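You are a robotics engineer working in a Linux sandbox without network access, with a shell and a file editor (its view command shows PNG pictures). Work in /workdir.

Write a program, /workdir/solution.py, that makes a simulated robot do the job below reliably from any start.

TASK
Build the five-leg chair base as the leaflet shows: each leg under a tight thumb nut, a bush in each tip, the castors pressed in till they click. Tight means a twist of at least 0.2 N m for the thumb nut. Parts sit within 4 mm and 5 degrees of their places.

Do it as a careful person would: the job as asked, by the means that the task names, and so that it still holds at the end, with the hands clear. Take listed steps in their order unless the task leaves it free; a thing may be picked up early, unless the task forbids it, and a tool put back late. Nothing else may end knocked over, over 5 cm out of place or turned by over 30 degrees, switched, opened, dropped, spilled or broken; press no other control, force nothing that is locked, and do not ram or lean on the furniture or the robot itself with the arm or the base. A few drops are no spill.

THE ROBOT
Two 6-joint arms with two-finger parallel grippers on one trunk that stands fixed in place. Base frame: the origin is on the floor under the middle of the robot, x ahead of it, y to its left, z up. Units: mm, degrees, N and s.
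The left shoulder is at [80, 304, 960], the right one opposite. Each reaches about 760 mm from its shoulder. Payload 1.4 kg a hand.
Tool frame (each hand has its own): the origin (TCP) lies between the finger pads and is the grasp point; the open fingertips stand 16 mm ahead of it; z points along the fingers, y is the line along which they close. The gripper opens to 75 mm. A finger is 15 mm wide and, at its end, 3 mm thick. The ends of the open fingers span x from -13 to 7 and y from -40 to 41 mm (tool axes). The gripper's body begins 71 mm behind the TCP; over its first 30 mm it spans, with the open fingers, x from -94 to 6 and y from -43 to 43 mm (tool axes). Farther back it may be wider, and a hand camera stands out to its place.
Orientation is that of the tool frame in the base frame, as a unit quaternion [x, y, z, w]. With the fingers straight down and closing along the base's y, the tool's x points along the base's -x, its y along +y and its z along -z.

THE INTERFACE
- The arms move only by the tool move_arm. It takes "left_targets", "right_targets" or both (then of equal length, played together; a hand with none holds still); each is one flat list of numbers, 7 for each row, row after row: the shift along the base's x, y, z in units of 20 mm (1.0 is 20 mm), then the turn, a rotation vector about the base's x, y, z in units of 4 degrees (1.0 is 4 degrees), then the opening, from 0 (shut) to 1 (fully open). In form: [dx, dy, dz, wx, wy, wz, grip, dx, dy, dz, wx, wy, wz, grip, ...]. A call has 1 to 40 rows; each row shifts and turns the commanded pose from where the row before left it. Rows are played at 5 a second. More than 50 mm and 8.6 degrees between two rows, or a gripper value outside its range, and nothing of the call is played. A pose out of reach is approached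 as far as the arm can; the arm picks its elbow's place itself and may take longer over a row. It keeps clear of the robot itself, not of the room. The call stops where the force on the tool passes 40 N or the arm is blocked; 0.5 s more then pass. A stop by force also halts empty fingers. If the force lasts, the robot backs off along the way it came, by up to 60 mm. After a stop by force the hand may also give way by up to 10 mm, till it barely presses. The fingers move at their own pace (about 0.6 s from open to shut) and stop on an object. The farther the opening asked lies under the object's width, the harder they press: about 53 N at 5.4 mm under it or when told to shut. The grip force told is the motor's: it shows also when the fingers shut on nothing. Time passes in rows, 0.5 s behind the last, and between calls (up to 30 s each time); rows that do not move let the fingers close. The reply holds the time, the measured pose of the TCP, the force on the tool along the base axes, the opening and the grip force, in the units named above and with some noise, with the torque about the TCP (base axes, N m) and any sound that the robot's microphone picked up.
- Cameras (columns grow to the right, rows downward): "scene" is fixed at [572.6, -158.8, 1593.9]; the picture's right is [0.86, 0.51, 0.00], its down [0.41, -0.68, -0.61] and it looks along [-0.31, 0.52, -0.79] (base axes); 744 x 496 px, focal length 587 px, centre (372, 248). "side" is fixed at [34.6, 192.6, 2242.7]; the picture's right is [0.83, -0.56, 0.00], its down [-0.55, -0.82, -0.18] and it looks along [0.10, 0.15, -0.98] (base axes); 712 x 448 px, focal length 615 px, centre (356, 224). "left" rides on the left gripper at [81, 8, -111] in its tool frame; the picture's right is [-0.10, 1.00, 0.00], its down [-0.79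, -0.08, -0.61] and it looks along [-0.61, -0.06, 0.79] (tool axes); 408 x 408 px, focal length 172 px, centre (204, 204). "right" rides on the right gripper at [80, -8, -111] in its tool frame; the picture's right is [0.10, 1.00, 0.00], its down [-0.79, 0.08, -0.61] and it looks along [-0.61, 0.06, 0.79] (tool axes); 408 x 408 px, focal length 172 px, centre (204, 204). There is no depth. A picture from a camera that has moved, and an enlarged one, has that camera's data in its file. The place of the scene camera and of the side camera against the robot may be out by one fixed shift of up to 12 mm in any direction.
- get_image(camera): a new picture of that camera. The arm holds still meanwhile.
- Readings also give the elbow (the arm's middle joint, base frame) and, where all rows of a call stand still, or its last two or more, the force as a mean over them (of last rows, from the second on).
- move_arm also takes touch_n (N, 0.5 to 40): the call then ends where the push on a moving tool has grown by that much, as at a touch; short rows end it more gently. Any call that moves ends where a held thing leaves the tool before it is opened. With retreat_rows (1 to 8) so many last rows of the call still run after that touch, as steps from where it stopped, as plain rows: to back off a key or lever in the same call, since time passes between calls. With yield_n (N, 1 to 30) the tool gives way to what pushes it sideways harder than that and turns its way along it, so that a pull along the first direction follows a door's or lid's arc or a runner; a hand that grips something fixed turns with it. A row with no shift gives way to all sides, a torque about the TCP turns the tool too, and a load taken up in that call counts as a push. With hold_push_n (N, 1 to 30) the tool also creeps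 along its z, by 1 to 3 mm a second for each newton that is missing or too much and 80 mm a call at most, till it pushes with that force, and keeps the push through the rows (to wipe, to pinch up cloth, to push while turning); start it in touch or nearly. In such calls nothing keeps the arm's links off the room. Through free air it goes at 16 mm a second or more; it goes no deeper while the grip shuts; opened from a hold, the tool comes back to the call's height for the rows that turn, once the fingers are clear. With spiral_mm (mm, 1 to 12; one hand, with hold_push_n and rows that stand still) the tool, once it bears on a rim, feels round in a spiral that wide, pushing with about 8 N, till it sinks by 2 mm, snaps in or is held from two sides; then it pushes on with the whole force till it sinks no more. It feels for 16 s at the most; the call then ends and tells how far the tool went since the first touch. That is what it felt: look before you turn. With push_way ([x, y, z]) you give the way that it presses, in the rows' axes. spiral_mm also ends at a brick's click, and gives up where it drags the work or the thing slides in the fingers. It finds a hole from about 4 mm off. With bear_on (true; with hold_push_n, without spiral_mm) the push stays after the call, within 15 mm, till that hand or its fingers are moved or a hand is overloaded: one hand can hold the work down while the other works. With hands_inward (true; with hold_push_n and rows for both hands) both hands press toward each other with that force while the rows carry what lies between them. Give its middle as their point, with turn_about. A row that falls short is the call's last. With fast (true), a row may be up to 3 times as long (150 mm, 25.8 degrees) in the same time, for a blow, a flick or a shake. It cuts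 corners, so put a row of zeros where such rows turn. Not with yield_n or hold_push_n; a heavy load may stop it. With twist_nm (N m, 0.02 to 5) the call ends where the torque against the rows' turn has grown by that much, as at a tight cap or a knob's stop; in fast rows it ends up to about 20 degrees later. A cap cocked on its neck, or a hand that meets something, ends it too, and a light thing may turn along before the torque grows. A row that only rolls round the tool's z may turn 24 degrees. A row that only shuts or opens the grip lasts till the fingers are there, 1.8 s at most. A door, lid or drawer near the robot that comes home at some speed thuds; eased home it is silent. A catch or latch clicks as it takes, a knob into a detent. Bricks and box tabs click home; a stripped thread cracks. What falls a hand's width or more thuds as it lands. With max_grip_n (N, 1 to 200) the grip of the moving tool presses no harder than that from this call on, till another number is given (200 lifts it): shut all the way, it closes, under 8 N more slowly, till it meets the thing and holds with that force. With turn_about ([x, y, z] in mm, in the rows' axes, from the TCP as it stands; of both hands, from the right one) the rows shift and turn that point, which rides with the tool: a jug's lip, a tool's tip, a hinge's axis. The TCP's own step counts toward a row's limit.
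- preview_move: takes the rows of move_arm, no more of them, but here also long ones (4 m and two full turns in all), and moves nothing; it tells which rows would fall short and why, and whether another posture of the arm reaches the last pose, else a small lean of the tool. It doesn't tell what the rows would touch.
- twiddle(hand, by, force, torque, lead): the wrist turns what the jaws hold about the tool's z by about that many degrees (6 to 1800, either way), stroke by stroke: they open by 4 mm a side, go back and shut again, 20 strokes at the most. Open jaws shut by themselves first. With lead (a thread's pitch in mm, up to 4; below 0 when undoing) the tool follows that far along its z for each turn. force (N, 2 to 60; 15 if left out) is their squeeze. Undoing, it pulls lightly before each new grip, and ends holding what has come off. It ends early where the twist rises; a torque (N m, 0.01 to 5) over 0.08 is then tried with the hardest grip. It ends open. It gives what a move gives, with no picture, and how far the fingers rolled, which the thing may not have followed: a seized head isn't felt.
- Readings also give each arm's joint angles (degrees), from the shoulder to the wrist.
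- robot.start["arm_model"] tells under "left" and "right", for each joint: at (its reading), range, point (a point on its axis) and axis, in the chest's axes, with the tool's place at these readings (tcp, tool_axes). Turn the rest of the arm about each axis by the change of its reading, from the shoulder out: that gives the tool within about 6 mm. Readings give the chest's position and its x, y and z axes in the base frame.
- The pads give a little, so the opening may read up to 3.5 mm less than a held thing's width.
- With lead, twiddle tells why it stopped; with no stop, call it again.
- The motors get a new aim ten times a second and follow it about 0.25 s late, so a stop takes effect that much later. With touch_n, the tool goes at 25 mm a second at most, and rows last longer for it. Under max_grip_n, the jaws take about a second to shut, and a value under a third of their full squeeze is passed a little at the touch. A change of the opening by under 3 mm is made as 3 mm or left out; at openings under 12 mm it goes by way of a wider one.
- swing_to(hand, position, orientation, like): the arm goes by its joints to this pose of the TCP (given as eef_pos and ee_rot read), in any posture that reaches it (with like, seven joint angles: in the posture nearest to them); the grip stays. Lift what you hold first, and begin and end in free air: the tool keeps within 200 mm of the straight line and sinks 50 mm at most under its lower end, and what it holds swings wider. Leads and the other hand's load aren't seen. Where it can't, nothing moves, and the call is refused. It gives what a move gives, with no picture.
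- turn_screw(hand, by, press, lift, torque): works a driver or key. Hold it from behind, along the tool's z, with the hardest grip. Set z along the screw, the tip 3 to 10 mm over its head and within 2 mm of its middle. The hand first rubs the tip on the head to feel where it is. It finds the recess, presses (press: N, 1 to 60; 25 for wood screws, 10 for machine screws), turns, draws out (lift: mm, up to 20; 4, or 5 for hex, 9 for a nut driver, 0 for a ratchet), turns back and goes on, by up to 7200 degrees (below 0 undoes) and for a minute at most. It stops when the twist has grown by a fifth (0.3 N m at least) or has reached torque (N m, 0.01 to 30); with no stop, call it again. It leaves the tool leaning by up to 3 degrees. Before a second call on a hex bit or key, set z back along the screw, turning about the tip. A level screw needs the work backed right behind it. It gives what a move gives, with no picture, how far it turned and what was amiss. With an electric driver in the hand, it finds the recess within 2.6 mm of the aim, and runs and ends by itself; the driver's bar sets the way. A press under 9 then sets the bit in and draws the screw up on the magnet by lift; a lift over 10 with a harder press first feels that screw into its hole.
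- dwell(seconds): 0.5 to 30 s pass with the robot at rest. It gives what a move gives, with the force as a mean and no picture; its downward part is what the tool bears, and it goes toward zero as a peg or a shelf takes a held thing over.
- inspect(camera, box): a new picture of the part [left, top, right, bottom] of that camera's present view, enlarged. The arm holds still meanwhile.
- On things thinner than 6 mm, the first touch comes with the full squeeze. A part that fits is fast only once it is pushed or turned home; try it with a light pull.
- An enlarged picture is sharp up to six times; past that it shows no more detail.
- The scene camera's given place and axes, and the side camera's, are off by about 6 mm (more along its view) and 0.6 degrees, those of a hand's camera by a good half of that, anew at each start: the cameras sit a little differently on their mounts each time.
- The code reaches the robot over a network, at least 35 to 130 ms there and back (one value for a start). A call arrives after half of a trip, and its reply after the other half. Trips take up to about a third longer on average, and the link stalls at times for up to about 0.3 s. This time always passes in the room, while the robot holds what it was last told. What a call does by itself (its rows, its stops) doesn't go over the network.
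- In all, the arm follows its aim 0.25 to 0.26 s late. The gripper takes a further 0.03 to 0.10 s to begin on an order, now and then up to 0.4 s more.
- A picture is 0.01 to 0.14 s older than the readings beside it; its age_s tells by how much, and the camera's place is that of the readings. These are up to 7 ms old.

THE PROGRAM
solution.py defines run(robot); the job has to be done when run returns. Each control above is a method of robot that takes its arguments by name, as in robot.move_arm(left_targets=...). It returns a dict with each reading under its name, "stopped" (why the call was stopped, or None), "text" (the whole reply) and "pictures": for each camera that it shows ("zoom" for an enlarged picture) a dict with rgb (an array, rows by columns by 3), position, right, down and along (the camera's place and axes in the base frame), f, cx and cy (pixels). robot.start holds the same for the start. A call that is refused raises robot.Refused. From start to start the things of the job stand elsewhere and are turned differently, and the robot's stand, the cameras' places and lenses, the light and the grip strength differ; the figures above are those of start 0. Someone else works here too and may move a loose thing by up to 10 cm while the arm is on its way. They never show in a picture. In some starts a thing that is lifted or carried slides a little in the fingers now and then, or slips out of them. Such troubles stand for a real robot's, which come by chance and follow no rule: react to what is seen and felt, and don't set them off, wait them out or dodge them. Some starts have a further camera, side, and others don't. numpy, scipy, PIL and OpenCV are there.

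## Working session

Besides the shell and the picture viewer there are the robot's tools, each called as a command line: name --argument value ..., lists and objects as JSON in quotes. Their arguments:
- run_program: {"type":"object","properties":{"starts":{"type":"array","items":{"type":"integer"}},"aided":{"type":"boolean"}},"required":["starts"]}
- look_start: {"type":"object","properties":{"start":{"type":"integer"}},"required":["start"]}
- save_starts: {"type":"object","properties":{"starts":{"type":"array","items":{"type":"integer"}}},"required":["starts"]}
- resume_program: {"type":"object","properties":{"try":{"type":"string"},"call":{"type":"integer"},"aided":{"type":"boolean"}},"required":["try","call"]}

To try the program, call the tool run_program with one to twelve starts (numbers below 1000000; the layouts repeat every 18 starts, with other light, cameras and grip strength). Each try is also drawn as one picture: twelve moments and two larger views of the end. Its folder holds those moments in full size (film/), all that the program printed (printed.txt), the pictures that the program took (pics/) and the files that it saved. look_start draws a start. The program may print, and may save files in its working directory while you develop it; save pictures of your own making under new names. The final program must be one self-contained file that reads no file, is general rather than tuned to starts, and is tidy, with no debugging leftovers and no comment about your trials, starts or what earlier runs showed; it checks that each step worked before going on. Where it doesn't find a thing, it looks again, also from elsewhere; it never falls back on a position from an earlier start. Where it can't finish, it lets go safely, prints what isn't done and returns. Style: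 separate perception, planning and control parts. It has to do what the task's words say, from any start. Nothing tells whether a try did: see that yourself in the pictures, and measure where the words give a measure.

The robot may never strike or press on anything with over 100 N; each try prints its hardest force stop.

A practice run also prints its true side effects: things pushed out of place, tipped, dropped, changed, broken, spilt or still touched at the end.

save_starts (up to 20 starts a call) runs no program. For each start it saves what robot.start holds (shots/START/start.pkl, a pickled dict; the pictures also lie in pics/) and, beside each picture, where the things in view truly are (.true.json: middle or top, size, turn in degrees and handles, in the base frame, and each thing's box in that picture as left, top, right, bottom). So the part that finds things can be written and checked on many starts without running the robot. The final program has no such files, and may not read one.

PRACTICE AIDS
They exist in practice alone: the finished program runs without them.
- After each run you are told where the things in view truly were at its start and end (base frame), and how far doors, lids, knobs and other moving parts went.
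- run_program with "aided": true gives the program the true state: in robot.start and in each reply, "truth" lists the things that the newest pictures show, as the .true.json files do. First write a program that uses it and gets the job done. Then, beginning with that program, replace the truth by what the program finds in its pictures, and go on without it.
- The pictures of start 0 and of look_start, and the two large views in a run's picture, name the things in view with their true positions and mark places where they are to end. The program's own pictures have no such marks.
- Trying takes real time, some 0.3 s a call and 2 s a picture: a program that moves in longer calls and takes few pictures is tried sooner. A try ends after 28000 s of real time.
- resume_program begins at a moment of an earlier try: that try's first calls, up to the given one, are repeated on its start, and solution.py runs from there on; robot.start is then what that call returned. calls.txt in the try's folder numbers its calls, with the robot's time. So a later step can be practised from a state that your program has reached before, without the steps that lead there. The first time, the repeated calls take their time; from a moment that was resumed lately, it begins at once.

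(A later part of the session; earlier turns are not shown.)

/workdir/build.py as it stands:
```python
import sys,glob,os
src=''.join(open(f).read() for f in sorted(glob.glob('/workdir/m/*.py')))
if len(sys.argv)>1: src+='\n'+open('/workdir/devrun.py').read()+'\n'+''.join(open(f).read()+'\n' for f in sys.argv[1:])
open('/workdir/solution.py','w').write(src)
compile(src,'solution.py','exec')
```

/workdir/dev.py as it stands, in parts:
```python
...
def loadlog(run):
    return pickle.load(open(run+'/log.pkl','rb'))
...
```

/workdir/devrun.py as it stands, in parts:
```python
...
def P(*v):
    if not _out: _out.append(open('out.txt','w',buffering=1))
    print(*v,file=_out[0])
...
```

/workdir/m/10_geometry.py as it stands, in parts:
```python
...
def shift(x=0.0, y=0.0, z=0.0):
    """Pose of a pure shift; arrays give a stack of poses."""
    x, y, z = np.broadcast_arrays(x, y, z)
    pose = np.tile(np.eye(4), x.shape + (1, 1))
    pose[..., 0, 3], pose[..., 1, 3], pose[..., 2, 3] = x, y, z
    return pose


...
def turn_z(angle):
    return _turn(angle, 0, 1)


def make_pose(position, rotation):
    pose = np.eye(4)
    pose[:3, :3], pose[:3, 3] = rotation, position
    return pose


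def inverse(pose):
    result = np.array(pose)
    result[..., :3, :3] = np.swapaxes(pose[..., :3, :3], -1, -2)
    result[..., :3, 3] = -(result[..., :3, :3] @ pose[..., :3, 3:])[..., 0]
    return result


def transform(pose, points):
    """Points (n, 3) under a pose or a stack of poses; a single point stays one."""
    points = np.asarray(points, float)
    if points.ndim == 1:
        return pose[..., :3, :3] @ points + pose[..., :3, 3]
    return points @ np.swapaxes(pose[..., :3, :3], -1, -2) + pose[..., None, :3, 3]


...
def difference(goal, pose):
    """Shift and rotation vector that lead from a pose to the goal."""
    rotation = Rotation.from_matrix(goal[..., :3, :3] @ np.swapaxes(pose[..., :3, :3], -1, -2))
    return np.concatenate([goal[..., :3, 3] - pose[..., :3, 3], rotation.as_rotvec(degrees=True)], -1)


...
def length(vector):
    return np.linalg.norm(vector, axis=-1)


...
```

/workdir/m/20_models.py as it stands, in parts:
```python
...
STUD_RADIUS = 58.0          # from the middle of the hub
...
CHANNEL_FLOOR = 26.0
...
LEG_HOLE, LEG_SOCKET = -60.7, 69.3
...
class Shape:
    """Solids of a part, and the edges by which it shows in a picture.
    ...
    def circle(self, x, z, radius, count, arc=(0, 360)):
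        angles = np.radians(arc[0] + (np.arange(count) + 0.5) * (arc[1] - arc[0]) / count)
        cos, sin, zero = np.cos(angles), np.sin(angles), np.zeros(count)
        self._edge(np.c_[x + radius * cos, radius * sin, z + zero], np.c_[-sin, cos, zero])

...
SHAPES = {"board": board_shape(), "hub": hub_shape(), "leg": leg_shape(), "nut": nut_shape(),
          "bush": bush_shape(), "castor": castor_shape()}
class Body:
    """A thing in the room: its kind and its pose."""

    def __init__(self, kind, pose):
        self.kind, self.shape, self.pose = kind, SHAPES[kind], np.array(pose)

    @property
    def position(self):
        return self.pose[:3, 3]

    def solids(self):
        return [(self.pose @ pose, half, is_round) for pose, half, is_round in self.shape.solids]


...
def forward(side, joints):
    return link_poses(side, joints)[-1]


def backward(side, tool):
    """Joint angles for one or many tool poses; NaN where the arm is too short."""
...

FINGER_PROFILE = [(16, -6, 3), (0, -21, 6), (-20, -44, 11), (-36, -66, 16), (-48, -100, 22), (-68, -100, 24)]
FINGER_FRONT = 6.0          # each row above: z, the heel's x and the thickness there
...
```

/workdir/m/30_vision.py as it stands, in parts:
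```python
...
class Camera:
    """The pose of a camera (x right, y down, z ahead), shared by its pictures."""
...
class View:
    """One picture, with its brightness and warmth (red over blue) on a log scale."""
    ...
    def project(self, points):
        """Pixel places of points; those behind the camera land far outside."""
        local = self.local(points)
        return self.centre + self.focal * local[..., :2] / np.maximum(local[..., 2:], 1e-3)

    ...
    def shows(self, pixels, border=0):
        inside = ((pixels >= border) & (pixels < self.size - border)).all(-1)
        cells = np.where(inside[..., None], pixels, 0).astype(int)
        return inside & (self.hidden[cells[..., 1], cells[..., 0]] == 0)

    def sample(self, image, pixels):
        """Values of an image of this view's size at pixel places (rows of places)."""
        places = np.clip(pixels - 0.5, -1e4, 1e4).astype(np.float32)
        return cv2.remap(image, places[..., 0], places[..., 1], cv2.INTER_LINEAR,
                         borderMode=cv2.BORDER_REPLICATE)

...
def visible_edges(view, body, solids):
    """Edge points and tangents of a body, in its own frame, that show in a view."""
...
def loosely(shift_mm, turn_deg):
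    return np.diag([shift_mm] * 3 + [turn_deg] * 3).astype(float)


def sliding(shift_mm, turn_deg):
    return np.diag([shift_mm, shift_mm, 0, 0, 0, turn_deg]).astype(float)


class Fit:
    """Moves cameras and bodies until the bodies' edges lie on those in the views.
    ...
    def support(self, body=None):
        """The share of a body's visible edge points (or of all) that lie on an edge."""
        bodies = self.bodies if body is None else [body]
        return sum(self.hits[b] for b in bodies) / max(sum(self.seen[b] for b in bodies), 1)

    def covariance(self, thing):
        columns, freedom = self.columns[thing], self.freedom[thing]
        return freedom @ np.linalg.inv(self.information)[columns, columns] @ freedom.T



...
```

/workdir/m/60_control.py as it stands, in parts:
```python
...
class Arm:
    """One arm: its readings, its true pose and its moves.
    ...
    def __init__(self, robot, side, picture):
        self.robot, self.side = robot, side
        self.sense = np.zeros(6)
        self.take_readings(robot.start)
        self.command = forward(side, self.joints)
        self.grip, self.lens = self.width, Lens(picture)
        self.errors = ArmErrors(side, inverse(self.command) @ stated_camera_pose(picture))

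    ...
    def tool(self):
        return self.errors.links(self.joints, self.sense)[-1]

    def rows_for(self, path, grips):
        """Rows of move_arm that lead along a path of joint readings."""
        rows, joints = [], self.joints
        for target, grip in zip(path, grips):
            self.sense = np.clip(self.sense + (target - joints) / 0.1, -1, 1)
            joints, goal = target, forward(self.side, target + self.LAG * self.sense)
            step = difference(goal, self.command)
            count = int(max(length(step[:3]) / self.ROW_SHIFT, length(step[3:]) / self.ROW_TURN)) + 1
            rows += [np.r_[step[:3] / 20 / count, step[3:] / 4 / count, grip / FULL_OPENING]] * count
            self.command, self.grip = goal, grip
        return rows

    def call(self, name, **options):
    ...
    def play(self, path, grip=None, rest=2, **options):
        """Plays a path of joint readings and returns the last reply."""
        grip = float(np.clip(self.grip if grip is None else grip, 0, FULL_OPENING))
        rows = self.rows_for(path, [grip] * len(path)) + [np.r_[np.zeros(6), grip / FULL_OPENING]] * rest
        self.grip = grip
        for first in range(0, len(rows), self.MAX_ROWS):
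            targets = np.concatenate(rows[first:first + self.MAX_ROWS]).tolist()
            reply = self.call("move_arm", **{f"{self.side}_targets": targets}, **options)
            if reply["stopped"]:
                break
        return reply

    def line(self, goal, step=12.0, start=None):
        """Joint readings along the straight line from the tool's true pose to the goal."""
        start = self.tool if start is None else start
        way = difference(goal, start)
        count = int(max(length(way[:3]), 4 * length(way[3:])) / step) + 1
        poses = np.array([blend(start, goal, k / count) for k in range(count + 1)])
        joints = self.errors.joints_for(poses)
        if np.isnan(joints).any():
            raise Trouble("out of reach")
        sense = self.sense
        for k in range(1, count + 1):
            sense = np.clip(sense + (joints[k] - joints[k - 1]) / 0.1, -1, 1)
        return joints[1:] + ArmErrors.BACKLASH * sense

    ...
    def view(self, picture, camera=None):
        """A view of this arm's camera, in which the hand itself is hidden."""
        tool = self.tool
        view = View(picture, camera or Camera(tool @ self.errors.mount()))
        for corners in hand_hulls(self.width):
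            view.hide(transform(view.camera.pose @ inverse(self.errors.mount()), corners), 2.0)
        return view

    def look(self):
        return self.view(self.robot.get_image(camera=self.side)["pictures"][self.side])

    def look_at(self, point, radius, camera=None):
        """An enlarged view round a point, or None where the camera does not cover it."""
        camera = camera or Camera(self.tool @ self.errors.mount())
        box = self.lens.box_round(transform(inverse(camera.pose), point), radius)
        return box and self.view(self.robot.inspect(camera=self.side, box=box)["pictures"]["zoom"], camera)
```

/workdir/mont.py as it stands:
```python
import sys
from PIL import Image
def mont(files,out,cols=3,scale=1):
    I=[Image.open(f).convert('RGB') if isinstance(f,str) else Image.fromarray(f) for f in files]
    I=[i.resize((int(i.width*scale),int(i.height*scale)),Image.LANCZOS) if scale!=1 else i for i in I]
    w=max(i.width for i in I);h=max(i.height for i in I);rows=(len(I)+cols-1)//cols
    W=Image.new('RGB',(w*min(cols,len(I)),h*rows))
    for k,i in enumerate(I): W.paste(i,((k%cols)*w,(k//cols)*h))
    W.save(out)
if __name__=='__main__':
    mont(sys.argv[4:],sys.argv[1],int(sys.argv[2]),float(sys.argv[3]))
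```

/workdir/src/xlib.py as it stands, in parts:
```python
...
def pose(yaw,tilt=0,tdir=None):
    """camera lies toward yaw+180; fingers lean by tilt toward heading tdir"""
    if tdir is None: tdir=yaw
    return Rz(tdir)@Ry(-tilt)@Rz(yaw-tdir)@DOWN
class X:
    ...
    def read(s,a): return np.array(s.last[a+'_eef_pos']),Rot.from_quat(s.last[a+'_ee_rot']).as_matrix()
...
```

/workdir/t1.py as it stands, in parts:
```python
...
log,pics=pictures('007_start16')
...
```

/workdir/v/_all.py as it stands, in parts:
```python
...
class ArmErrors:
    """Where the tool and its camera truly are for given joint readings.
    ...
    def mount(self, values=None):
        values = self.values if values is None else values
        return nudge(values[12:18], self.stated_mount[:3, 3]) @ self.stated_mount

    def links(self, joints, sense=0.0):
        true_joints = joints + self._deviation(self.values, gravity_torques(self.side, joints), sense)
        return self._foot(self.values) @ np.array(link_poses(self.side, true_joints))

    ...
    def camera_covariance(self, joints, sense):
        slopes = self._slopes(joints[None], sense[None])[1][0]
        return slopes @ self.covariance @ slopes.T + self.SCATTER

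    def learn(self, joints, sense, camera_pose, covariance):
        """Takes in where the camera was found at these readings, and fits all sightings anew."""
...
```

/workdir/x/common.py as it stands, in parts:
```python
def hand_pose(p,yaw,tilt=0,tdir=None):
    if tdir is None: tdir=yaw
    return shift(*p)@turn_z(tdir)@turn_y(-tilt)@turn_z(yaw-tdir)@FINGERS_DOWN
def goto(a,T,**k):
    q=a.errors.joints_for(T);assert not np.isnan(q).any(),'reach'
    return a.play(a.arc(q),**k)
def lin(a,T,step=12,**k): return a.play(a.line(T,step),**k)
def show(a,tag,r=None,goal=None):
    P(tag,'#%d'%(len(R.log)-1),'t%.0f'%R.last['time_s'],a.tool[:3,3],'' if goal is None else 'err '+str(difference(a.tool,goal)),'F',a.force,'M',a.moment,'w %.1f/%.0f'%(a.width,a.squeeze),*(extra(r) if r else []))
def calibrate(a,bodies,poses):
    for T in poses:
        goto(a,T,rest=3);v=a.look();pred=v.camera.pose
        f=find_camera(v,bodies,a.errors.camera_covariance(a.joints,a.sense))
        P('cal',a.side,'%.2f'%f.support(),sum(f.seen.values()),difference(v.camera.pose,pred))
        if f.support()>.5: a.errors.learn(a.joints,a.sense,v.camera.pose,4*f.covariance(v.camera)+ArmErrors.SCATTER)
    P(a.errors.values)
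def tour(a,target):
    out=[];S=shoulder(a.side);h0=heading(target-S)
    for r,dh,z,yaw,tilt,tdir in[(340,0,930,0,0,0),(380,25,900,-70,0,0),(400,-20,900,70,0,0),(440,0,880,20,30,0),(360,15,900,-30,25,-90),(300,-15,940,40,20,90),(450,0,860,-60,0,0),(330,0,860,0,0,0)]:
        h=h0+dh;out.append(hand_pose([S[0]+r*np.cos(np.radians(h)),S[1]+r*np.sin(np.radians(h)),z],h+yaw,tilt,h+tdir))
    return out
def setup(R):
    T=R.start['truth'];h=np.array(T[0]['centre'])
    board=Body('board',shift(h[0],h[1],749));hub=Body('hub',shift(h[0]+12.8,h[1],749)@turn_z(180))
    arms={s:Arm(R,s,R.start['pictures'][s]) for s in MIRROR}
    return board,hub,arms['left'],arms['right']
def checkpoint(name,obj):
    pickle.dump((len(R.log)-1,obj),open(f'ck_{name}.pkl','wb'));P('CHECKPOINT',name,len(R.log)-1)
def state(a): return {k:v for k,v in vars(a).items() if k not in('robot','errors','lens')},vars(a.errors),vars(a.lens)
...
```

run_program --starts '[4]' --aided true

```text
start 4: the program ran to its end; ended at 59 s after 38 calls; force stops 0; side effects: none; picture: runs/010_start4/film.png
truly, at the start (base frame, mm): base hub middle [490.0, 200.0, 779.0], turned -90.0 degrees; base leg middle [345.0, 544.0, 760.0], turned -90.0 degrees; castor bush middle [325.0, -110.0, 760.0], turned -90.0 degrees; base leg middle [409.0, 544.0, 760.0], turned -90.0 degrees; castor bush middle [374.0, -96.0, 760.0], turned 12.0 degrees; base leg middle [473.0, 544.0, 760.0], turned -90.0 degrees; castor bush middle [483.0, -130.0, 760.0], turned -59.0 degrees; base leg middle [537.0, 544.0, 760.0], turned -90.0 degrees; castor bush middle [548.0, -25.0, 760.0], turned 98.0 degrees; base leg middle [601.0, 544.0, 760.0], turned -90.0 degrees; castor bush middle [636.0, -29.0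, 760.0], turned 71.0 degrees; thumb nut middle [325.0, -50.0, 757.0], turned -90.0 degrees; braked castor middle [340.0, -180.0, 788.0], turned 0.0 degrees; thumb nut middle [379.0, -38.0, 757.0], turned 83.0 degrees; braked castor middle [447.0, -213.0, 777.0], turned 40.0 degrees; thumb nut middle [477.0, -50.0, 757.0], turned -90.0 degrees
truly, at the end (base frame, mm): base hub middle [490.0, 200.0, 779.0], turned -90.0 degrees; base leg middle [345.0, 544.0, 760.0], turned -90.0 degrees; castor bush middle [325.0, -110.0, 760.0], turned -90.0 degrees; base leg middle [409.0, 544.0, 760.0], turned -90.0 degrees; castor bush middle [374.0, -96.0, 760.0], turned 12.0 degrees; base leg middle [473.0, 544.0, 760.0], turned -90.0 degrees; castor bush middle [483.0, -130.0, 760.0], turned -59.0 degrees; base leg middle [537.0, 544.0, 760.0], turned -90.0 degrees; castor bush middle [548.0, -25.0, 760.0], turned 98.0 degrees; base leg middle [601.0, 544.0, 760.0], turned -90.0 degrees; castor bush middle [636.0, -29.0, 760.0], turned 71.0 degrees; thumb nut middle [325.0, -50.0, 757.0], turned -90.0 degrees; braked castor middle [340.0, -180.0, 788.0], turned 0.0 degrees; thumb nut middle [379.0, -38.0, 757.0], turned 83.0 degrees; braked castor middle [447.0, -213.0, 777.0], turned 40.0 degrees; thumb nut middle [477.0, -50.0, 757.0], turned -90.0 degrees
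```

```bash
cd /workdir; d=$(ls -d runs/* | tail -1); echo $d; cat $d/out.txt; tail -8 $d/calls.txt | cut -c1-200
```

```text
runs/010_start4
cal left 0.87 774 [ 5.79 -6.99  8.65  0.25  2.46  2.01]
cal left 0.91 364 [-2.98  0.78 -0.59 -0.71 -0.39 -0.07]
cal left 0.94 494 [ 3.73  2.07 -0.19 -0.16 -0.2   0.09]
cal left 0.94 613 [-0.23 -1.11 -0.98 -0.32  0.09 -0.13]
cal left 0.87 820 [ 0.3   0.32  0.11  0.1  -0.3  -0.09]
cal left 0.92 795 [-0.08 -0.26 -1.44 -0.   -0.11  0.11]
cal left 0.93 493 [-1.04  0.05 -0.11 -0.05 -0.11 -0.1 ]
cal left 0.90 514 [-0.23 -0.38 -0.37 -0.02  0.15 -0.03]
[14.35  1.67 -1.1   0.41 -0.64  0.04 -0.29 -0.18  0.64  2.58 -1.17  1.78 -1.88 -6.03 -1.02 -0.24 -0.06  0.15  0.04  0.5 ]
g #20 t42 [337.49 400.28 829.03]  F [ 6.7  1.3 -2. ] M [-0.02  0.08  0.09] w 75.1/0
g #22 t44 [337.38 400.11 828.93]  F [ 4.5  0.4 -1.8] M [-0.05  0.    0.05] w 50.0/0
g #24 t45 [337.29 400.2  828.93]  F [ 2.6  0.9 -1.2] M [-0.03  0.02  0.02] w 25.9/0
g #26 t47 [337.29 400.29 828.93]  F [ 3.3  0.5 -1.3] M [-0.02  0.    0.03] w 10.1/0
g #28 t48 [337.29 400.29 829.02]  F [ 2.6  0.2 -1.8] M [-0.04  0.05  0.02] w 0.0/44
every row is in reach ['stopped', 'text', 'every row is in reach', 'truth', 'pictures']
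left hand would fall short: row 1 (row 1: the arm can't take that pose from this posture; short by 592.0 mm and 0.0 degrees; no clear posture reaches the last pose from here)
cmd [339.09 408.77 832.17]
above #32 t52 [326.14 398.81 778.26] err [-3.86 -1.19 -1.74 -0.31  0.53 -0.59] F [-0.1 -2.2  2.6] M [0.05 0.07 0.07] w 75.1/0
touch #33 t54 [325.09 398.34 766.65]  F [ 0.2 -0.5  1.6] M [ 0.25 -0.09 -0.07] w 74.9/0 left joints allow a turn about the tool's z of: [100.0, -140.0] stopped in row 8 (left hand): the force on the tool changed by as much as was asked; the commanded pose now lies on the row's line, as far along as the tool got
cmd [320.63 405.08 740.46] [324.3 404.3 764.6]
left hand would fall short: row 1 (row 1: the arm can't take that pose from this posture; short by 573.0 mm and 0.0 degrees; no clear posture reaches the last pose from here)
dwell #36 t56 [324.99 398.24 766.75]  F [-0.1 -0.7  2.5] M [ 0.13 -0.03  0.  ] w 74.9/0
zero #37 t57 [324.99 398.24 766.85]  F [ 0.6 -0.3  1.3] M [ 0.07 -0.09  0.  ] w 74.9/0 left joints allow a turn about the tool's z of: [100.0, -140.0]
[324.2 404.2 764.8]
up60 #38 t59 [319.1  395.06 818.21]  F [ 0.5  0.9 -3.7] M [ 0.05 -0.05 -0.03] w 75.1/0 left joints allow a turn about the tool's z of: [100.0, -140.0]
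[318.4 401.2 816.3]
CHECKPOINT a 38
31 50.1 s preview_move
32 52.0 s move_arm
33 54.3 s move_arm
34 54.3 s preview_move
35 54.4 s inspect
36 55.9 s dwell
37 57.1 s move_arm
38 58.8 s move_arm
```

```bash
cd /workdir; d=runs/010_start4; ls $d/pics | grep zoom.png; python3 mont.py v/a.png 3 1.3 $d/pics/*zoom.png
```

```text
025_zoom.png
027_zoom.png
029_zoom.png
032_zoom.png
034_zoom.png
042_zoom.png
```

View /workdir/v/a.png

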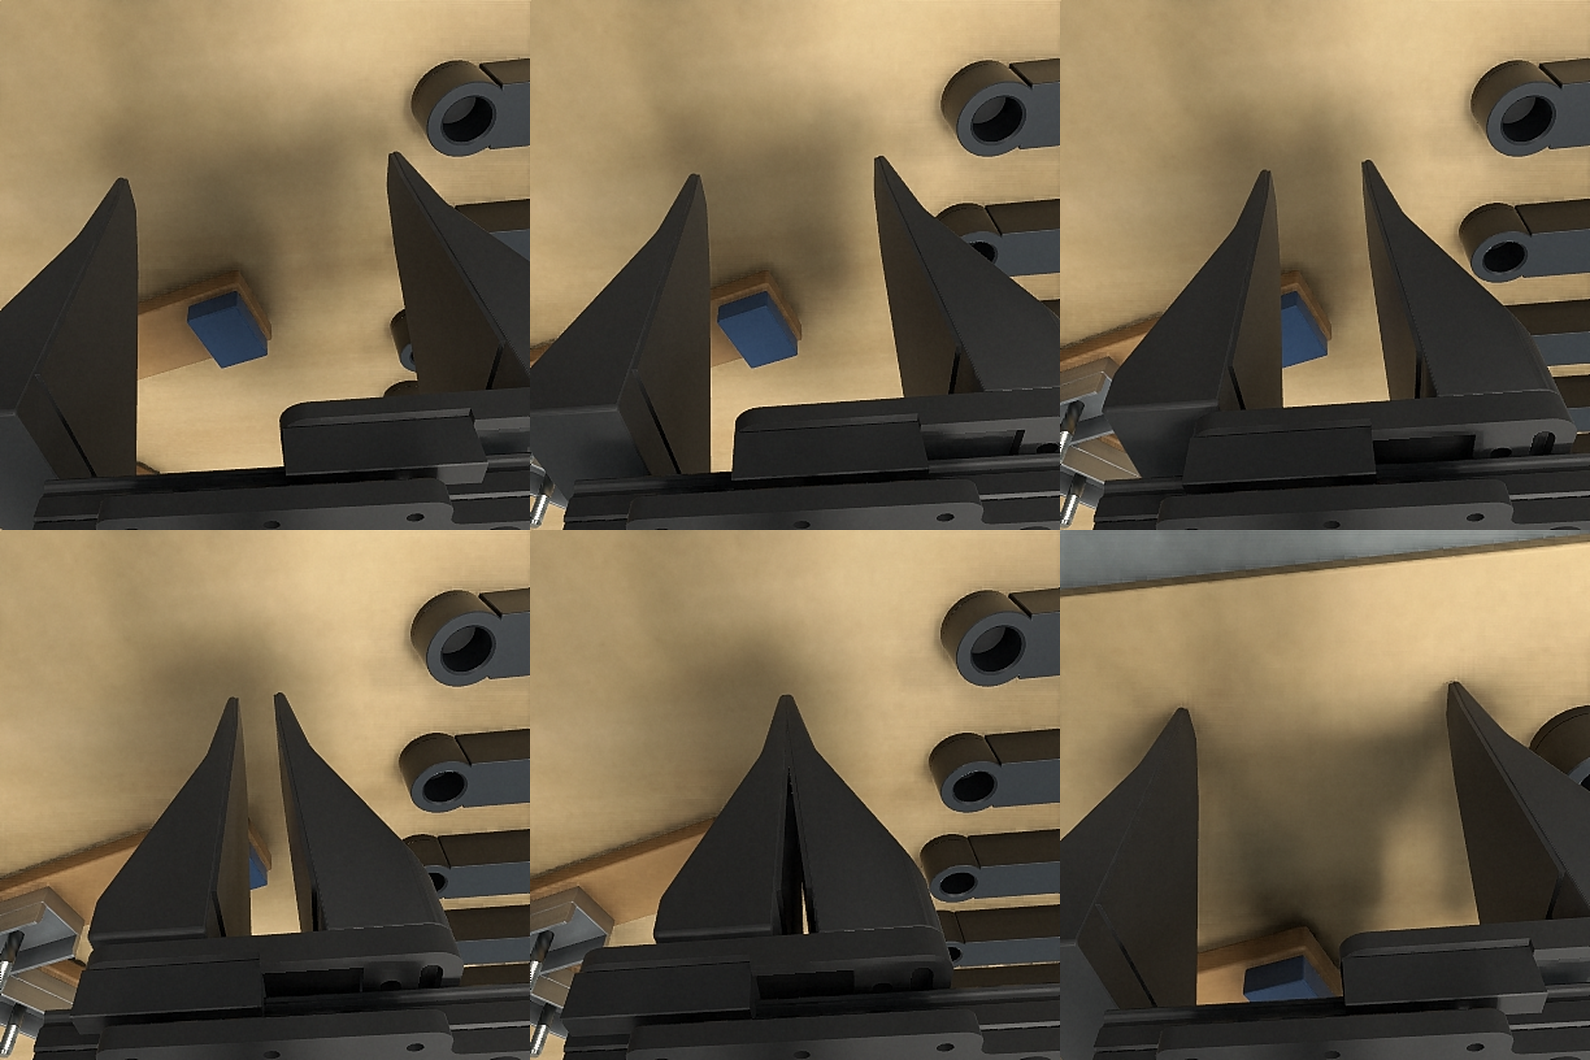

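```bash
cd /workdir; cat >> dev.py <<'E'
def loadpic(run,log,i):
    files=[f for f in sorted(glob.glob(run+'/pics/*.png'),key=lambda f:int(os.path.basename(f).split('_')[0])) if not os.path.basename(f).startswith('000')]
    idx=[k for k,l in enumerate(log) if l[0] in('get_image','inspect') and 'refused' not in l[2]];files=files[len(files)-len(idx):] if len(files)>len(idx) else files
    name,p=list(log[i][2]['pictures'].items())[0];return dict(p,rgb=np.array(Image.open(files[idx.index(i)]).convert('RGB')))
E
cat > t2.py <<'E'
from dev import *
run='runs/010_start4';log=loadlog(run);n,(sl,sr)=pickle.load(open(run+'/ck_a.pkl','rb'))
E=ArmErrors.__new__(ArmErrors);vars(E).update(sl[1]);E.values[14]+=1.6;M=E.mount();print(M,np.sqrt(np.diag(E.covariance))[12:18])
I=[i for i,l in enumerate(log) if l[0]=='inspect'][:5]
out={}
for phi in np.arange(34.5,56,1.5):
    d=np.array([-np.sin(np.radians(phi)),0,np.cos(np.radians(phi))]);S=np.arange(-.8,.8,.001);obs={'in':[],'out':[]}
    for i in I:
        w=log[i-1][2]['left_grip_width'];v=View(loadpic(run,log,i),Camera(M));pts=M[:3,3]+100*(d+S[:,None]*[0,1,0]);u=v.project(pts)
        val=v.sample(v.channels,u[None])[0];ok=v.shows(u,2);b=val[:,0]
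        for sg in(-1,1):
            k=np.argmin(abs(S-(sg*(w/2+1.5)-M[1,3])/150))
            dark=b<4.55
            c=np.flatnonzero(dark[max(0,k-30):k+30])
            if not len(c): continue
            k=c[np.argmin(abs(c-30))]+k-30
            for name,st in(('out',sg),('in',-sg)):
                j=k
                while 0<j<len(S)-1 and dark[j] and ok[j]: j+=st
                if ok[j] and not(name=='in' and w<15) and b[j+5*st]>4.8: obs[name].append((sg,w,S[j]-st*.0005))
    s=''
    for name,O in obs.items():
        if len(O)<4: continue
        O=np.array(O);W=np.ones(len(O))
        for it in range(8):
            A=np.c_[O[:,2],-O[:,0],np.ones(len(O))];y=O[:,0]*O[:,1]/2-M[1,3];x=np.linalg.lstsq(A*W[:,None],y*W,rcond=None)[0];r=A@x-y;W=1/np.sqrt(1+(r/.2)**2)
        p=M[:3,3]+x[0]*d;s+=' | %s n%d x %.1f y %.1f z %.1f dy %.1f res %.2f'%(name,len(O),p[0],x[1],p[2],x[2],np.median(abs(r)))
    print(phi,s)
for i in I:
    v=View(loadpic(run,log,i),Camera(M));w=log[i-1][2]['left_grip_width'];PH=np.arange(28,40,.02)
    for sg in(-1,1):
        d=np.c_[-np.sin(np.radians(PH)),0*PH,np.cos(np.radians(PH))];pts=M[:3,3]+152*d;pts[:,1]=sg*(w/2+1.2);b=v.sample(v.channels,v.project(pts)[None])[0][:,0];ph=PH[np.argmax(b<4.55)];print(w,sg,round(ph,2),'x at z=16: %.1f'%(M[0,3]-(16-M[2,3])*np.tan(np.radians(ph))),end=';')
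E
python3 t2.py
```

```text
[[  -0.1    -0.79   -0.61   78.11]
 [   0.99   -0.08   -0.06    3.63]
 [  -0.     -0.61    0.79 -110.74]
 [   0.      0.      0.      1.  ]] [0.55 1.15 1.28 0.1  0.1  0.47]
34.5  | out n7 x 5.9 y 6.7 z -5.7 dy 0.4 res 0.05
36.0  | out n6 x 6.2 y 7.9 z -11.8 dy 0.3 res 0.03
37.5  | out n6 x 5.0 y 10.6 z -15.4 dy 0.6 res 0.08
39.0  | out n6 x 5.4 y 12.5 z -20.9 dy 0.5 res 0.07
40.5  | out n6 x 5.4 y 14.5 z -25.6 dy 0.5 res 0.06
42.0  | out n7 x 5.7 y 16.2 z -30.3 dy 0.4 res 0.07
43.5  | out n5 x 5.9 y 17.8 z -34.6 dy 0.4 res 0.10
45.0  | out n5 x 6.7 y 19.0 z -39.3 dy 0.2 res 0.04
46.5  | out n7 x 8.1 y 19.8 z -44.3 dy 0.0 res 0.17
48.0  | out n4 x 11.7 y 19.6 z -50.9 dy 0.1 res 0.03
49.5  | in n5 x 3.9 y -8.9 z -47.3 dy -4.2 res 2.02 | out n4 x 6.4 y 12.0 z -49.5 dy 12.0 res 0.04
51.0  | in n5 x -37.9 y 1.5 z -16.8 dy 0.3 res 0.01
52.5  | in n6 x -39.6 y 1.6 z -20.4 dy 0.3 res 0.03
54.0  | in n6 x -42.5 y 1.8 z -23.1 dy 0.3 res 0.01 | out n6 x 10.3 y 22.4 z -61.5 dy 0.7 res 0.20
55.5  | in n6 x -45.0 y 2.0 z -26.1 dy 0.3 res 0.06
75.1 -1 30.92 x at z=16: 2.2;75.1 1 29.58 x at z=16: 6.2;50.0 -1 30.44 x at z=16: 3.6;50.0 1 29.58 x at z=16: 6.2;25.9 -1 29.76 x at z=16: 5.6;25.9 1 29.5 x at z=16: 6.4;10.1 -1 29.62 x at z=16: 6.1;10.1 1 29.46 x at z=16: 6.5;0.0 -1 29.44 x at z=16: 6.6;0.0 1 29.7 x at z=16: 5.8;
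```

```bash
cd /workdir; sed -i 's/np.arange(34.5,56,1.5)/np.r_[30.2:34:.6,34:56:1.5]/; s/dark=b<4.55/dark=b<4.42/; s/b\[j+5\*st\]>4.8/b[j+8*st]>4.6/' t2.py; python3 t2.py | head -28
```

```text
[[  -0.1    -0.79   -0.61   78.11]
 [   0.99   -0.08   -0.06    3.63]
 [  -0.     -0.61    0.79 -110.74]
 [   0.      0.      0.      1.  ]] [0.55 1.15 1.28 0.1  0.1  0.47]
30.2  | in n6 x 2.4 y 0.6 z 19.3 dy 0.6 res 0.04 | out n10 x 5.8 y 3.2 z 13.5 dy 0.5 res 0.08
30.8  | in n6 x 0.7 y 0.7 z 19.1 dy 0.6 res 0.06 | out n10 x 5.5 y 3.9 z 11.0 dy 0.5 res 0.07
31.400000000000002  | in n6 x -1.1 y 0.6 z 19.1 dy 0.6 res 0.04 | out n10 x 5.8 y 4.3 z 7.7 dy 0.5 res 0.09
32.0  | in n5 x -3.3 y 0.7 z 19.5 dy 0.6 res 0.02 | out n10 x 5.7 y 4.8 z 5.1 dy 0.5 res 0.07
32.60000000000001  | in n5 x -4.5 y 0.4 z 18.4 dy 0.5 res 0.07 | out n10 x 5.7 y 5.3 z 2.5 dy 0.5 res 0.12
33.2  | in n5 x -6.4 y 0.5 z 18.4 dy 0.4 res 0.05 | out n10 x 5.6 y 5.8 z 0.1 dy 0.5 res 0.06
33.80000000000001  | in n5 x -8.0 y 0.6 z 17.9 dy 0.6 res 0.04 | out n10 x 5.5 y 6.3 z -2.3 dy 0.5 res 0.07
34.0  | in n5 x -8.0 y 0.5 z 16.9 dy 0.5 res 0.04 | out n10 x 5.5 y 6.4 z -3.1 dy 0.5 res 0.06
35.5  | in n5 x -10.0 y 0.2 z 12.8 dy 0.4 res 0.02 | out n10 x 6.0 y 7.3 z -9.6 dy 0.4 res 0.14
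37.0  | in n6 x -13.9 y 0.6 z 11.3 dy 0.5 res 0.05 | out n8 x 5.7 y 9.4 z -14.7 dy 0.5 res 0.06
38.5  | in n6 x -15.8 y 0.3 z 7.4 dy 0.4 res 0.03 | out n8 x 5.4 y 11.7 z -19.4 dy 0.5 res 0.04
40.0  | in n4 x -18.3 y 0.3 z 4.2 dy 0.4 res 0.02 | out n7 x 5.4 y 13.7 z -24.1 dy 0.5 res 0.03
41.5  | out n7 x 5.5 y 15.6 z -28.7 dy 0.4 res 0.04
43.0  | out n6 x 5.7 y 17.2 z -33.1 dy 0.4 res 0.08
44.5  | out n7 x 8.3 y 17.6 z -39.7 dy 0.1 res 0.27
46.0  | in n4 x -28.5 y 0.8 z -7.8 dy 0.3 res 0.03 | out n7 x 8.2 y 19.2 z -43.2 dy 0.0 res 0.15
47.5  | in n5 x -31.9 y 1.2 z -9.9 dy 0.4 res 0.01 | out n4 x 11.3 y 19.3 z -49.5 dy 0.2 res 0.03
49.0  | in n5 x -33.8 y 1.2 z -13.4 dy 0.2 res 0.03 | out n4 x 11.6 y 20.4 z -52.9 dy 0.2 res 0.03
50.5  | in n5 x -36.4 y 1.4 z -16.4 dy 0.2 res 0.05
52.0  | in n5 x -38.7 y 1.6 z -19.4 dy 0.3 res 0.02
53.5  | in n6 x -42.1 y 2.0 z -21.8 dy 0.4 res 0.04 | out n6 x 10.9 y 22.0 z -61.0 dy 0.6 res 0.14
55.0  | in n6 x -44.5 y 2.1 z -24.9 dy 0.4 res 0.06
75.1 -1 30.92 x at z=16: 2.2;75.1 1 29.58 x at z=16: 6.2;50.0 -1 30.44 x at z=16: 3.6;50.0 1 29.58 x at z=16: 6.2;25.9 -1 29.76 x at z=16: 5.6;25.9 1 29.5 x at z=16: 6.4;10.1 -1 29.62 x at z=16: 6.1;10.1 1 29.46 x at z=16: 6.5;0.0 -1 29.44 x at z=16: 6.6;0.0 1 29.7 x at z=16: 5.8;
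```

```bash
cd /workdir; python3 - <<'E'
s=open('/workdir/m/20_models.py').read()
s=s.replace('''    def __init__(self, kind, pose):
        self.kind, self.shape, self.pose = kind, SHAPES[kind], np.array(pose)
''','''    def __init__(self, kind, pose, shape=None):
        self.kind, self.shape, self.pose = kind, shape or SHAPES[kind], np.array(pose)
''')
a=s.index('FINGER_PROFILE =')
s=s[:a]+'''FINGER_PROFILE = [(16, -8, 3), (-12, -30, 7.5), (-36, -58, 18), (-48, -100, 22), (-68, -100, 24)]
FINGER_FRONT = 5.6          # each row above: z, the heel's x and the thickness there


def finger_shape(opening):
    """The outlines of both fingers as the hand's camera sees them (tool frame)."""
    shape = Shape()
    for side in (-1, 1):
        for start, end, count in [((5.6, 3.0, 11), (5.6, 7.0, -12), 10), ((5.5, 9.2, -17.7), (5.6, 15.4, -31.7), 6),
                                  ((3, 0.3, 16), (-6, 0.3, 16), 6), ((-8.5, 0.2, 14), (-18.3, 0.1, 1.2), 6),
                                  ((-18.3, 0.1, 1.2), (-36.4, 1.2, -19.4), 8)]:
            shape.line(*[(x, side * (opening / 2 + y), z) for x, y, z in (start, end)], count)
    return shape


def hand_hulls(opening):
    """The fingers and the gripper's body as convex pieces (corner points in the tool frame)."""
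    pieces = []
    for side, pair in itertools.product((-1, 1), zip(FINGER_PROFILE, FINGER_PROFILE[1:])):
        pieces.append([(x, side * (opening / 2 + y), z) for z, heel, thickness in pair
                       for x in (heel, FINGER_FRONT) for y in (0, thickness)])
    pieces.append(list(itertools.product((-94, 7), (-46, 46), (-90, -60))))
    pieces.append(list(itertools.product((-74, -14), (-31, 31), (-200, -90))))
    return [np.array(piece, float) for piece in pieces]
'''
open('/workdir/m/20_models.py','w').write(s)
s=open('/workdir/m/60_control.py').read()
s=s.replace('''        self.sense = np.zeros(6)
''','''        self.sense, self.correction = np.zeros(6), np.eye(4)
''')
s=s.replace('''        return self.errors.links(self.joints, self.sense)[-1]
''','''        return self.correction @ self.errors.links(self.joints, self.sense)[-1]

    def joints_for(self, tool):
        return self.errors.joints_for(inverse(self.correction) @ tool)

    def correct(self, camera):
        """Takes the camera's fitted pose as the truth round about here."""
        self.correction = camera.pose @ inverse(self.tool @ self.errors.mount()) @ self.correction
''')
s=s.replace("joints = self.errors.joints_for(poses)","joints = self.joints_for(poses)")
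s=s.replace('''            if reply["stopped"]:
                break
''','''            if reply["stopped"]:
                self.take_stop(path)
                break
''')
s=s.replace('''    def line(self, goal''','''    def take_stop(self, path):
        """After a stop the command lies on the played line, as far along as the tool got."""
        if len(path):
            poses = np.array(self.played)
            shares = np.linspace(0, 1, 10)[:, None, None, None]
            poses = (poses[:-1] * (1 - shares) + poses[1:] * shares).reshape(-1, 4, 4)
            misses = difference(poses, forward(self.side, self.joints))
            nearest = poses[(length(misses[:, :3]) + length(misses[:, 3:])).argmin()]
            self.command = make_pose(nearest[:3, 3], Rotation.from_matrix(nearest[:3, :3]).as_matrix())

    def line(self, goal''')
s=s.replace('''        rows, joints = [], self.joints
''','''        rows, joints, self.played = [], self.joints, [self.command]
''').replace('''            self.command, self.grip = goal, grip
''','''            self.command, self.grip = goal, grip
            self.played.append(goal)
''')
open('/workdir/m/60_control.py','w').write(s)
s=open('/workdir/x/common.py').read()
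s=s.replace('''    q=a.errors.joints_for(T);''','''    a.correction=np.eye(4);q=a.errors.joints_for(T);''')
s=s.replace('''    P(a.errors.values)''','''        v=View(R.last['pictures'][a.side],Camera(a.errors.mount()));f=Fit([v],[Body('fingers',np.eye(4),finger_shape(a.width))],{v.camera:loosely(6,1)},(8,6,4,3,2,2))
        P('  fing','%.2f'%f.support(),difference(v.camera.pose,a.errors.mount()))
        if f.support()>.7: a.errors.learn(np.full(6,np.nan),np.zeros(6),v.camera.pose,4*f.covariance(v.camera)+ArmErrors.SCATTER)
    P(a.errors.values)''')
s+='''
_play=Arm.play
def play(self,path,grip=None,rest=2,**k):
    q0=self.joints;s0=self.sense;r=_play(self,path,grip,rest,**k)
    R.log[-1][1]['dev']=dict(side=self.side,q0=q0,s0=s0,path=np.array(path),q=self.joints,sense=self.sense,cmd=backward(self.side,self.command),rest=rest);return r
Arm.play=play
def overlay(view,bodies,scale=1,screens=()):
    im=view.rgb.copy()
    im=cv2.resize(im,None,fx=scale,fy=scale,interpolation=cv2.INTER_CUBIC);S=[s for b in list(bodies)+list(screens) for s in b.solids()]
    col={'board':(0,255,255),'hub':(255,0,255),'leg':(0,255,0),'nut':(255,0,0),'bush':(0,0,255),'castor':(255,255,0)}
    for b in bodies:
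        Q,_=visible_edges(view,b,S)
        for u in view.project(transform(b.pose,Q))*scale-.5: cv2.circle(im,(int(u[0]*16),int(u[1]*16)),14,col.get(b.kind,(255,0,0)),-1,cv2.LINE_AA,4)
    return im
def snap(tag,views,bodies):
    cv2.imwrite(f'o{len(R.log)-1:03d}_{tag}.png',np.hstack([overlay(v,bodies) for v in views])[...,::-1])
def observe(a,bodies,free,spots,tag='o',held=None,reaches=(8,6,4,3,2,2)):
    v=a.look();V=[v]+[w for w in(a.look_at(p,r,v.camera) for p,r in spots) if w]
    fr={v.camera:np.linalg.cholesky(a.errors.camera_covariance(a.joints,a.sense)),**free};old={b:b.pose for b in fr}
    Fit(V[:1],bodies,fr,reaches);f=Fit(V,bodies,fr,(10,7,5,3,2,2));a.correct(v.camera);snap(tag,V,bodies)
    P('obs',tag,'#%d'%(len(R.log)-1),*['| %s %s %s'%(getattr(b,'kind','cam'),'%.2f'%f.support(b) if b in bodies else '',difference(b.pose,old[b])) for b in fr]);return f
def truth(name,k=0):
    T=[t for t in R.last['truth'] if name in t['name']];return T
'''
open('/workdir/x/common.py','w').write(s)
E
cat > x/e2.py <<'E'
def main(R):
    board,hub,L,Rt=setup(R)
    goto(Rt,hand_pose([300,-450,1000],-30))
    calibrate(L,[board,hub],tour(L,hub.position))
    legs=[Body('leg',shift(t['centre'][0],t['centre'][1],749)@turn_z(-90)) for t in truth('leg')]
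    legs=[Body('leg',shift(345+64*k,544,749)@turn_z(-90)) for k in range(5)];leg=legs[0];B=[board,hub]+legs
    G=hand_pose([-8,0,22],180)   # tool in the leg's frame, camera over the socket
    T=leg.pose@G;goto(L,shift(z=45)@T,grip=46,rest=3)
    observe(L,B,{leg:sliding(3,2)},[(leg.position,70)],'pick');T=leg.pose@G
    r=lin(L,T,6);show(L,'at leg',r,T)
    r=L.play([],grip=0,rest=4);show(L,'shut',r,T)
    grasp=inverse(L.tool)@leg.pose
    r=lin(L,shift(z=90)@T);show(L,'lift',r)
    goal=lambda:hub.pose@shift(STUD_RADIUS-LEG_HOLE,0,CHANNEL_FLOOR)
    goto(L,shift(z=70)@goal()@inverse(grasp))
    for h in(48,39):
        T=shift(z=h)@goal()@inverse(grasp);lin(L,T,4,rest=3);show(L,'hover',None,T);leg.pose=L.tool@grasp
        observe(L,B,{hub:sliding(2,1),leg:loosely(2,1.5)},[(transform(leg.pose,[LEG_HOLE,0,5]),40),(transform(leg.pose,[40,0,15]),55)],'hover');grasp=inverse(L.tool)@leg.pose
        P('grasp',difference(inverse(grasp),G),'hole off',transform(leg.pose,[LEG_HOLE,0,0])-transform(goal(),[LEG_HOLE,0,0]))
    checkpoint('a',(state(L),state(Rt),[b.pose for b in B],grasp))
    T=shift(z=-1)@goal()@inverse(grasp);r=lin(L,T,3,touch_n=8);show(L,'down',r,T);leg.pose=L.tool@grasp
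    observe(L,B,{hub:sliding(2,1),leg:loosely(2,1.5)},[(transform(leg.pose,[LEG_HOLE,0,5]),40),(transform(leg.pose,[40,0,15]),55)],'down');grasp=inverse(L.tool)@leg.pose
    P('off',difference(leg.pose,goal()),transform(leg.pose,[LEG_HOLE,0,0])-transform(goal(),[LEG_HOLE,0,0]))
    if leg.position[2]>goal()[2,3]+5:
        r=L.play([],rest=2,hold_push_n=8,spiral_mm=5);show(L,'spiral',r,T);leg.pose=L.tool@grasp
        observe(L,B,{hub:sliding(2,1),leg:loosely(2,1.5)},[(transform(leg.pose,[LEG_HOLE,0,5]),40),(transform(leg.pose,[40,0,15]),55)],'spiral');grasp=inverse(L.tool)@leg.pose
        P('off',difference(leg.pose,goal()),transform(leg.pose,[LEG_HOLE,0,0])-transform(goal(),[LEG_HOLE,0,0]))
    P(truth('leg'),truth('hub'))
E
python3 build.py x/common.py x/e2.py
cat > last.sh <<'E'
d=$(ls -d /workdir/runs/* | tail -1); echo $d; cat $d/out.txt | cut -c1-${1:-420}; ls $d/o*.png 2>/dev/null | xargs -n1 basename | tr '\n' ' '
E
```

```text
(no output)
```

run_program --starts '[4]' --aided true

```text
start 4: the program ran to its end; ended at 68 s after 40 calls; force stops 0; side effects: star leg is still touched; picture: runs/011_start4/film.png
truly, at the start (base frame, mm): base hub middle [490.0, 200.0, 779.0], turned -90.0 degrees; base leg middle [345.0, 544.0, 760.0], turned -90.0 degrees; castor bush middle [325.0, -110.0, 760.0], turned -90.0 degrees; base leg middle [409.0, 544.0, 760.0], turned -90.0 degrees; castor bush middle [374.0, -96.0, 760.0], turned 12.0 degrees; base leg middle [473.0, 544.0, 760.0], turned -90.0 degrees; castor bush middle [483.0, -130.0, 760.0], turned -59.0 degrees; base leg middle [537.0, 544.0, 760.0], turned -90.0 degrees; castor bush middle [548.0, -25.0, 760.0], turned 98.0 degrees; base leg middle [601.0, 544.0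, 760.0], turned -90.0 degrees; castor bush middle [636.0, -29.0, 760.0], turned 71.0 degrees; thumb nut middle [325.0, -50.0, 757.0], turned -90.0 degrees; braked castor middle [340.0, -180.0, 788.0], turned 0.0 degrees; thumb nut middle [379.0, -38.0, 757.0], turned 83.0 degrees; braked castor middle [447.0, -213.0, 777.0], turned 40.0 degrees; thumb nut middle [477.0, -50.0, 757.0], turned -90.0 degrees
truly, at the end (base frame, mm): base hub middle [490.0, 200.0, 779.0], turned -90.0 degrees; base leg middle [382.0, 203.0, 812.0], turned -180.0 degrees; castor bush middle [325.0, -110.0, 760.0], turned -90.0 degrees; base leg middle [409.0, 544.0, 760.0], turned -90.0 degrees; castor bush middle [374.0, -96.0, 760.0], turned 12.0 degrees; base leg middle [473.0, 544.0, 760.0], turned -90.0 degrees; castor bush middle [483.0, -130.0, 760.0], turned -59.0 degrees; base leg middle [537.0, 544.0, 760.0], turned -90.0 degrees; castor bush middle [548.0, -25.0, 760.0], turned 98.0 degrees; base leg middle [601.0, 544.0, 760.0], turned -90.0 degrees; castor bush middle [636.0, -29.0, 760.0], turned 71.0 degrees; thumb nut middle [325.0, -50.0, 757.0], turned -90.0 degrees; braked castor middle [340.0, -180.0, 788.0], turned 0.0 degrees; thumb nut middle [379.0, -38.0, 757.0], turned 83.0 degrees; braked castor middle [447.0, -213.0, 777.0], turned 40.0 degrees; thumb nut middle [477.0, -50.0, 757.0], turned -90.0 degrees
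```

```bash
cd /workdir; sh last.sh 600; d=$(ls -d /workdir/runs/* | tail -1); python3 mont.py v/a.png 1 1 $d/o*hover.png $d/o*down.png
```

```text
/workdir/runs/011_start4
cal left 0.88 791 [ 6.05 -6.81  8.76  0.19  2.53  1.98]
  fing 1.00 [-0.93 -4.62 -0.44 -0.23 -0.25  0.46]
cal left 0.91 417 [ 1.97 -1.28 -0.02 -0.36 -0.31 -0.08]
  fing 1.00 [-0.   -0.27  0.13 -0.05  0.    0.17]
cal left 0.95 528 [ 1.05  0.71 -1.23  0.05 -0.28  0.14]
  fing 1.00 [ 0.18 -0.21  0.25 -0.1  -0.08  0.08]
cal left 0.95 611 [ 0.51 -0.62 -1.45 -0.08 -0.01 -0.13]
  fing 0.99 [-0.39 -0.12  0.12 -0.12  0.13  0.08]
cal left 0.86 818 [ 0.29 -0.16 -0.04 -0.   -0.28 -0.06]
  fing 1.00 [-0.25  0.02 -0.16 -0.04  0.06  0.08]
cal left 0.91 803 [-0.17  0.2  -1.01 -0.01 -0.1   0.18]
  fing 0.99 [-0.03  0.09  0.18 -0.01 -0.04  0.06]
cal left 0.94 490 [-0.4   0.56  0.33 -0.05 -0.16 -0.05]
  fing 1.00 [ 0.26 -0.22  0.38 -0.09 -0.3  -0.02]
cal left 0.90 539 [-0.49 -0.04 -0.27  0.06  0.13 -0.07]
  fing 1.00 [-0.01  0.25 -0.05  0.03 -0.07  0.09]
[13.79  1.11 -2.02  0.41 -0.61  0.04 -0.35 -0.19  0.57  2.66 -1.16  2.01 -2.43 -5.11 -1.6  -0.22 -0.03  0.45  0.04  0.46]
obs pick #20 | cam  [ 0.56  0.69 -0.19 -0.75  0.1   0.27] | leg 0.96 [-0.25 -0.47  0.    0.    0.   -0.12]
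at leg #21 t45 [343.29 550.63 769.93] err [-1.48 -0.9  -1.07 -0.29  0.34  0.34] F [0.  1.7 3.9] M [-0.1   0.01 -0.05] w 46.1/0 left joints allow a turn about the tool's z of: [160.0, -70.0]
shut #22 t47 [342.6  549.42 768.37] err [-2.17 -2.11 -2.63 -0.34  0.41  0.37] F [-1.7 -0.9  3.2] M [-0.12 -0.06 -0.02] w 24.7/57 left joints allow a turn about the tool's z of: [160.0, -70.0]
lift #23 t50 [341.91 548.83 854.62]  F [-0.1  0.8 -5.5] M [ 0.08 -0.07  0.01] w 24.7/57 left joints allow a turn about the tool's z of: [160.0, -80.0]
hover #25 t55 [388.44 201.51 838.87] err [-1.55 -0.65 -3.5   0.2   0.29  0.03] F [-0.5 -0.3  2.4] M [-0.08  0.05  0.07] w 24.7/57
obs hover #28 | cam  [-0.13 -0.83  0.25  0.07  0.14 -0.01] | hub 0.97 [-0.32 -0.42  0.    0.    0.   -0.06] | leg 0.95 [ 0.73  0.98  1.24 -1.08  0.89  0.46]
grasp [ 3.52 -0.1  -3.72 -1.56  0.43 -0.09] hole off [-0.61  1.26 44.5 ]
hover #29 t57 [386.53 201.1  828.36] err [-1.74  1.31 -3.91 -0.01  0.15  0.31] F [ 2.6 -0.1 -0.8] M [-0.04  0.09 -0.03] w 24.7/58
obs hover #32 | cam  [ 0.25  0.73 -0.16 -0.04  0.02  0.1 ] | hub 0.91 [0.05 0.03 0.   0.   0.   0.07] | leg 0.95 [ 0.18  0.52 -0.17 -0.72  0.05  0.09]
grasp [ 3.51 -0.13 -3.73 -2.23  0.45 -0.08] hole off [-1.65  2.26 34.72]
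CHECKPOINT a 32
down #33 t59 [386.77 201.95 827.41] err [-1.55  2.25 35.14 -0.68  0.05  0.55] F [0.7 0.4 0.9] M [ 0.   -0.31  0.  ] w 24.7/57 left joints allow a turn about the tool's z of: [140.0, -100.0] stopped in row 5 (left hand): the force on the tool changed by as much as was asked; the commanded pose now lies on the row's line, as far along as the tool got
obs down #36 | cam  [-0.27 -0.35 -0.23  0.05 -0.02 -0.01] | hub 0.96 [-0.03 -0.1   0.    0.    0.    0.01] | leg 0.94 [-0.22 -0.26 -0.21 -0.02 -0.03 -0.01]
off [-1.75  1.84 33.94 -0.7   0.02  0.53] [-1.76  2.4  33.92]
spiral #37 t67 [385.81 202.09 820.66] err [-2.52  2.38 28.39 -0.9  -1.21  0.49] F [ 0.1 -0.6  0.9] M [ 0.   -0.34  0.  ] w 24.7/56 left joints allow a turn about the tool's z of: [140.0, -100.0] the left tool went since the first touch: [-1.1, 0.3, -6.5] stopped in row 2 (left hand): it sank and bears again, or is held from two sides; the commanded pose is now the measured one
obs spiral #40 | cam  [-0.13 -0.08  0.17  0.03  0.09 -0.  ] | hub 0.95 [ 0.11  0.09  0.    0.    0.   -0.01] | leg 0.92 [ 1.27  0.06 -0.79  0.2  -5.56 -0.4 ]
off [-0.93  2.12 26.51 -0.79 -6.78  0.04] [-1.36  2.22 33.67]
[{'name': 'base leg', 'centre': [382.0, 203.0, 812.0], 'size': [168.0, 28.0, 22.0], 'yaw': -180.0, 'tilt': 8, 'foot_top_z': [789.0, 834.0]}, {'name': 'base leg', 'centre': [409.0, 544.0, 760.0], 'size': [168.0, 28.0, 22.0], 'yaw': -90.0, 'tilt': 0, 'foot_top_z': [749.0, 771.0]}, {'name': 'base leg', 'centre': [473.0, 544.0, 760.0], 'size': [168.0, 28.0, 22.0], 'yaw': -90.0, 'tilt': 0, 'foot_top_z': [749.0, 771.0]}, {'name': 'base leg', 'centre': [537.0, 544.0, 760.0], 'size': [168.0, 28.0, 22.0], 'yaw': -90.0, 'tilt': 0, 'foot_top_z': [749.0, 771.0]}, {'name': 'base leg', 'centre': [601.0, 544
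o020_pick.png o028_hover.png o032_hover.png o036_down.png o040_spiral.png 
```

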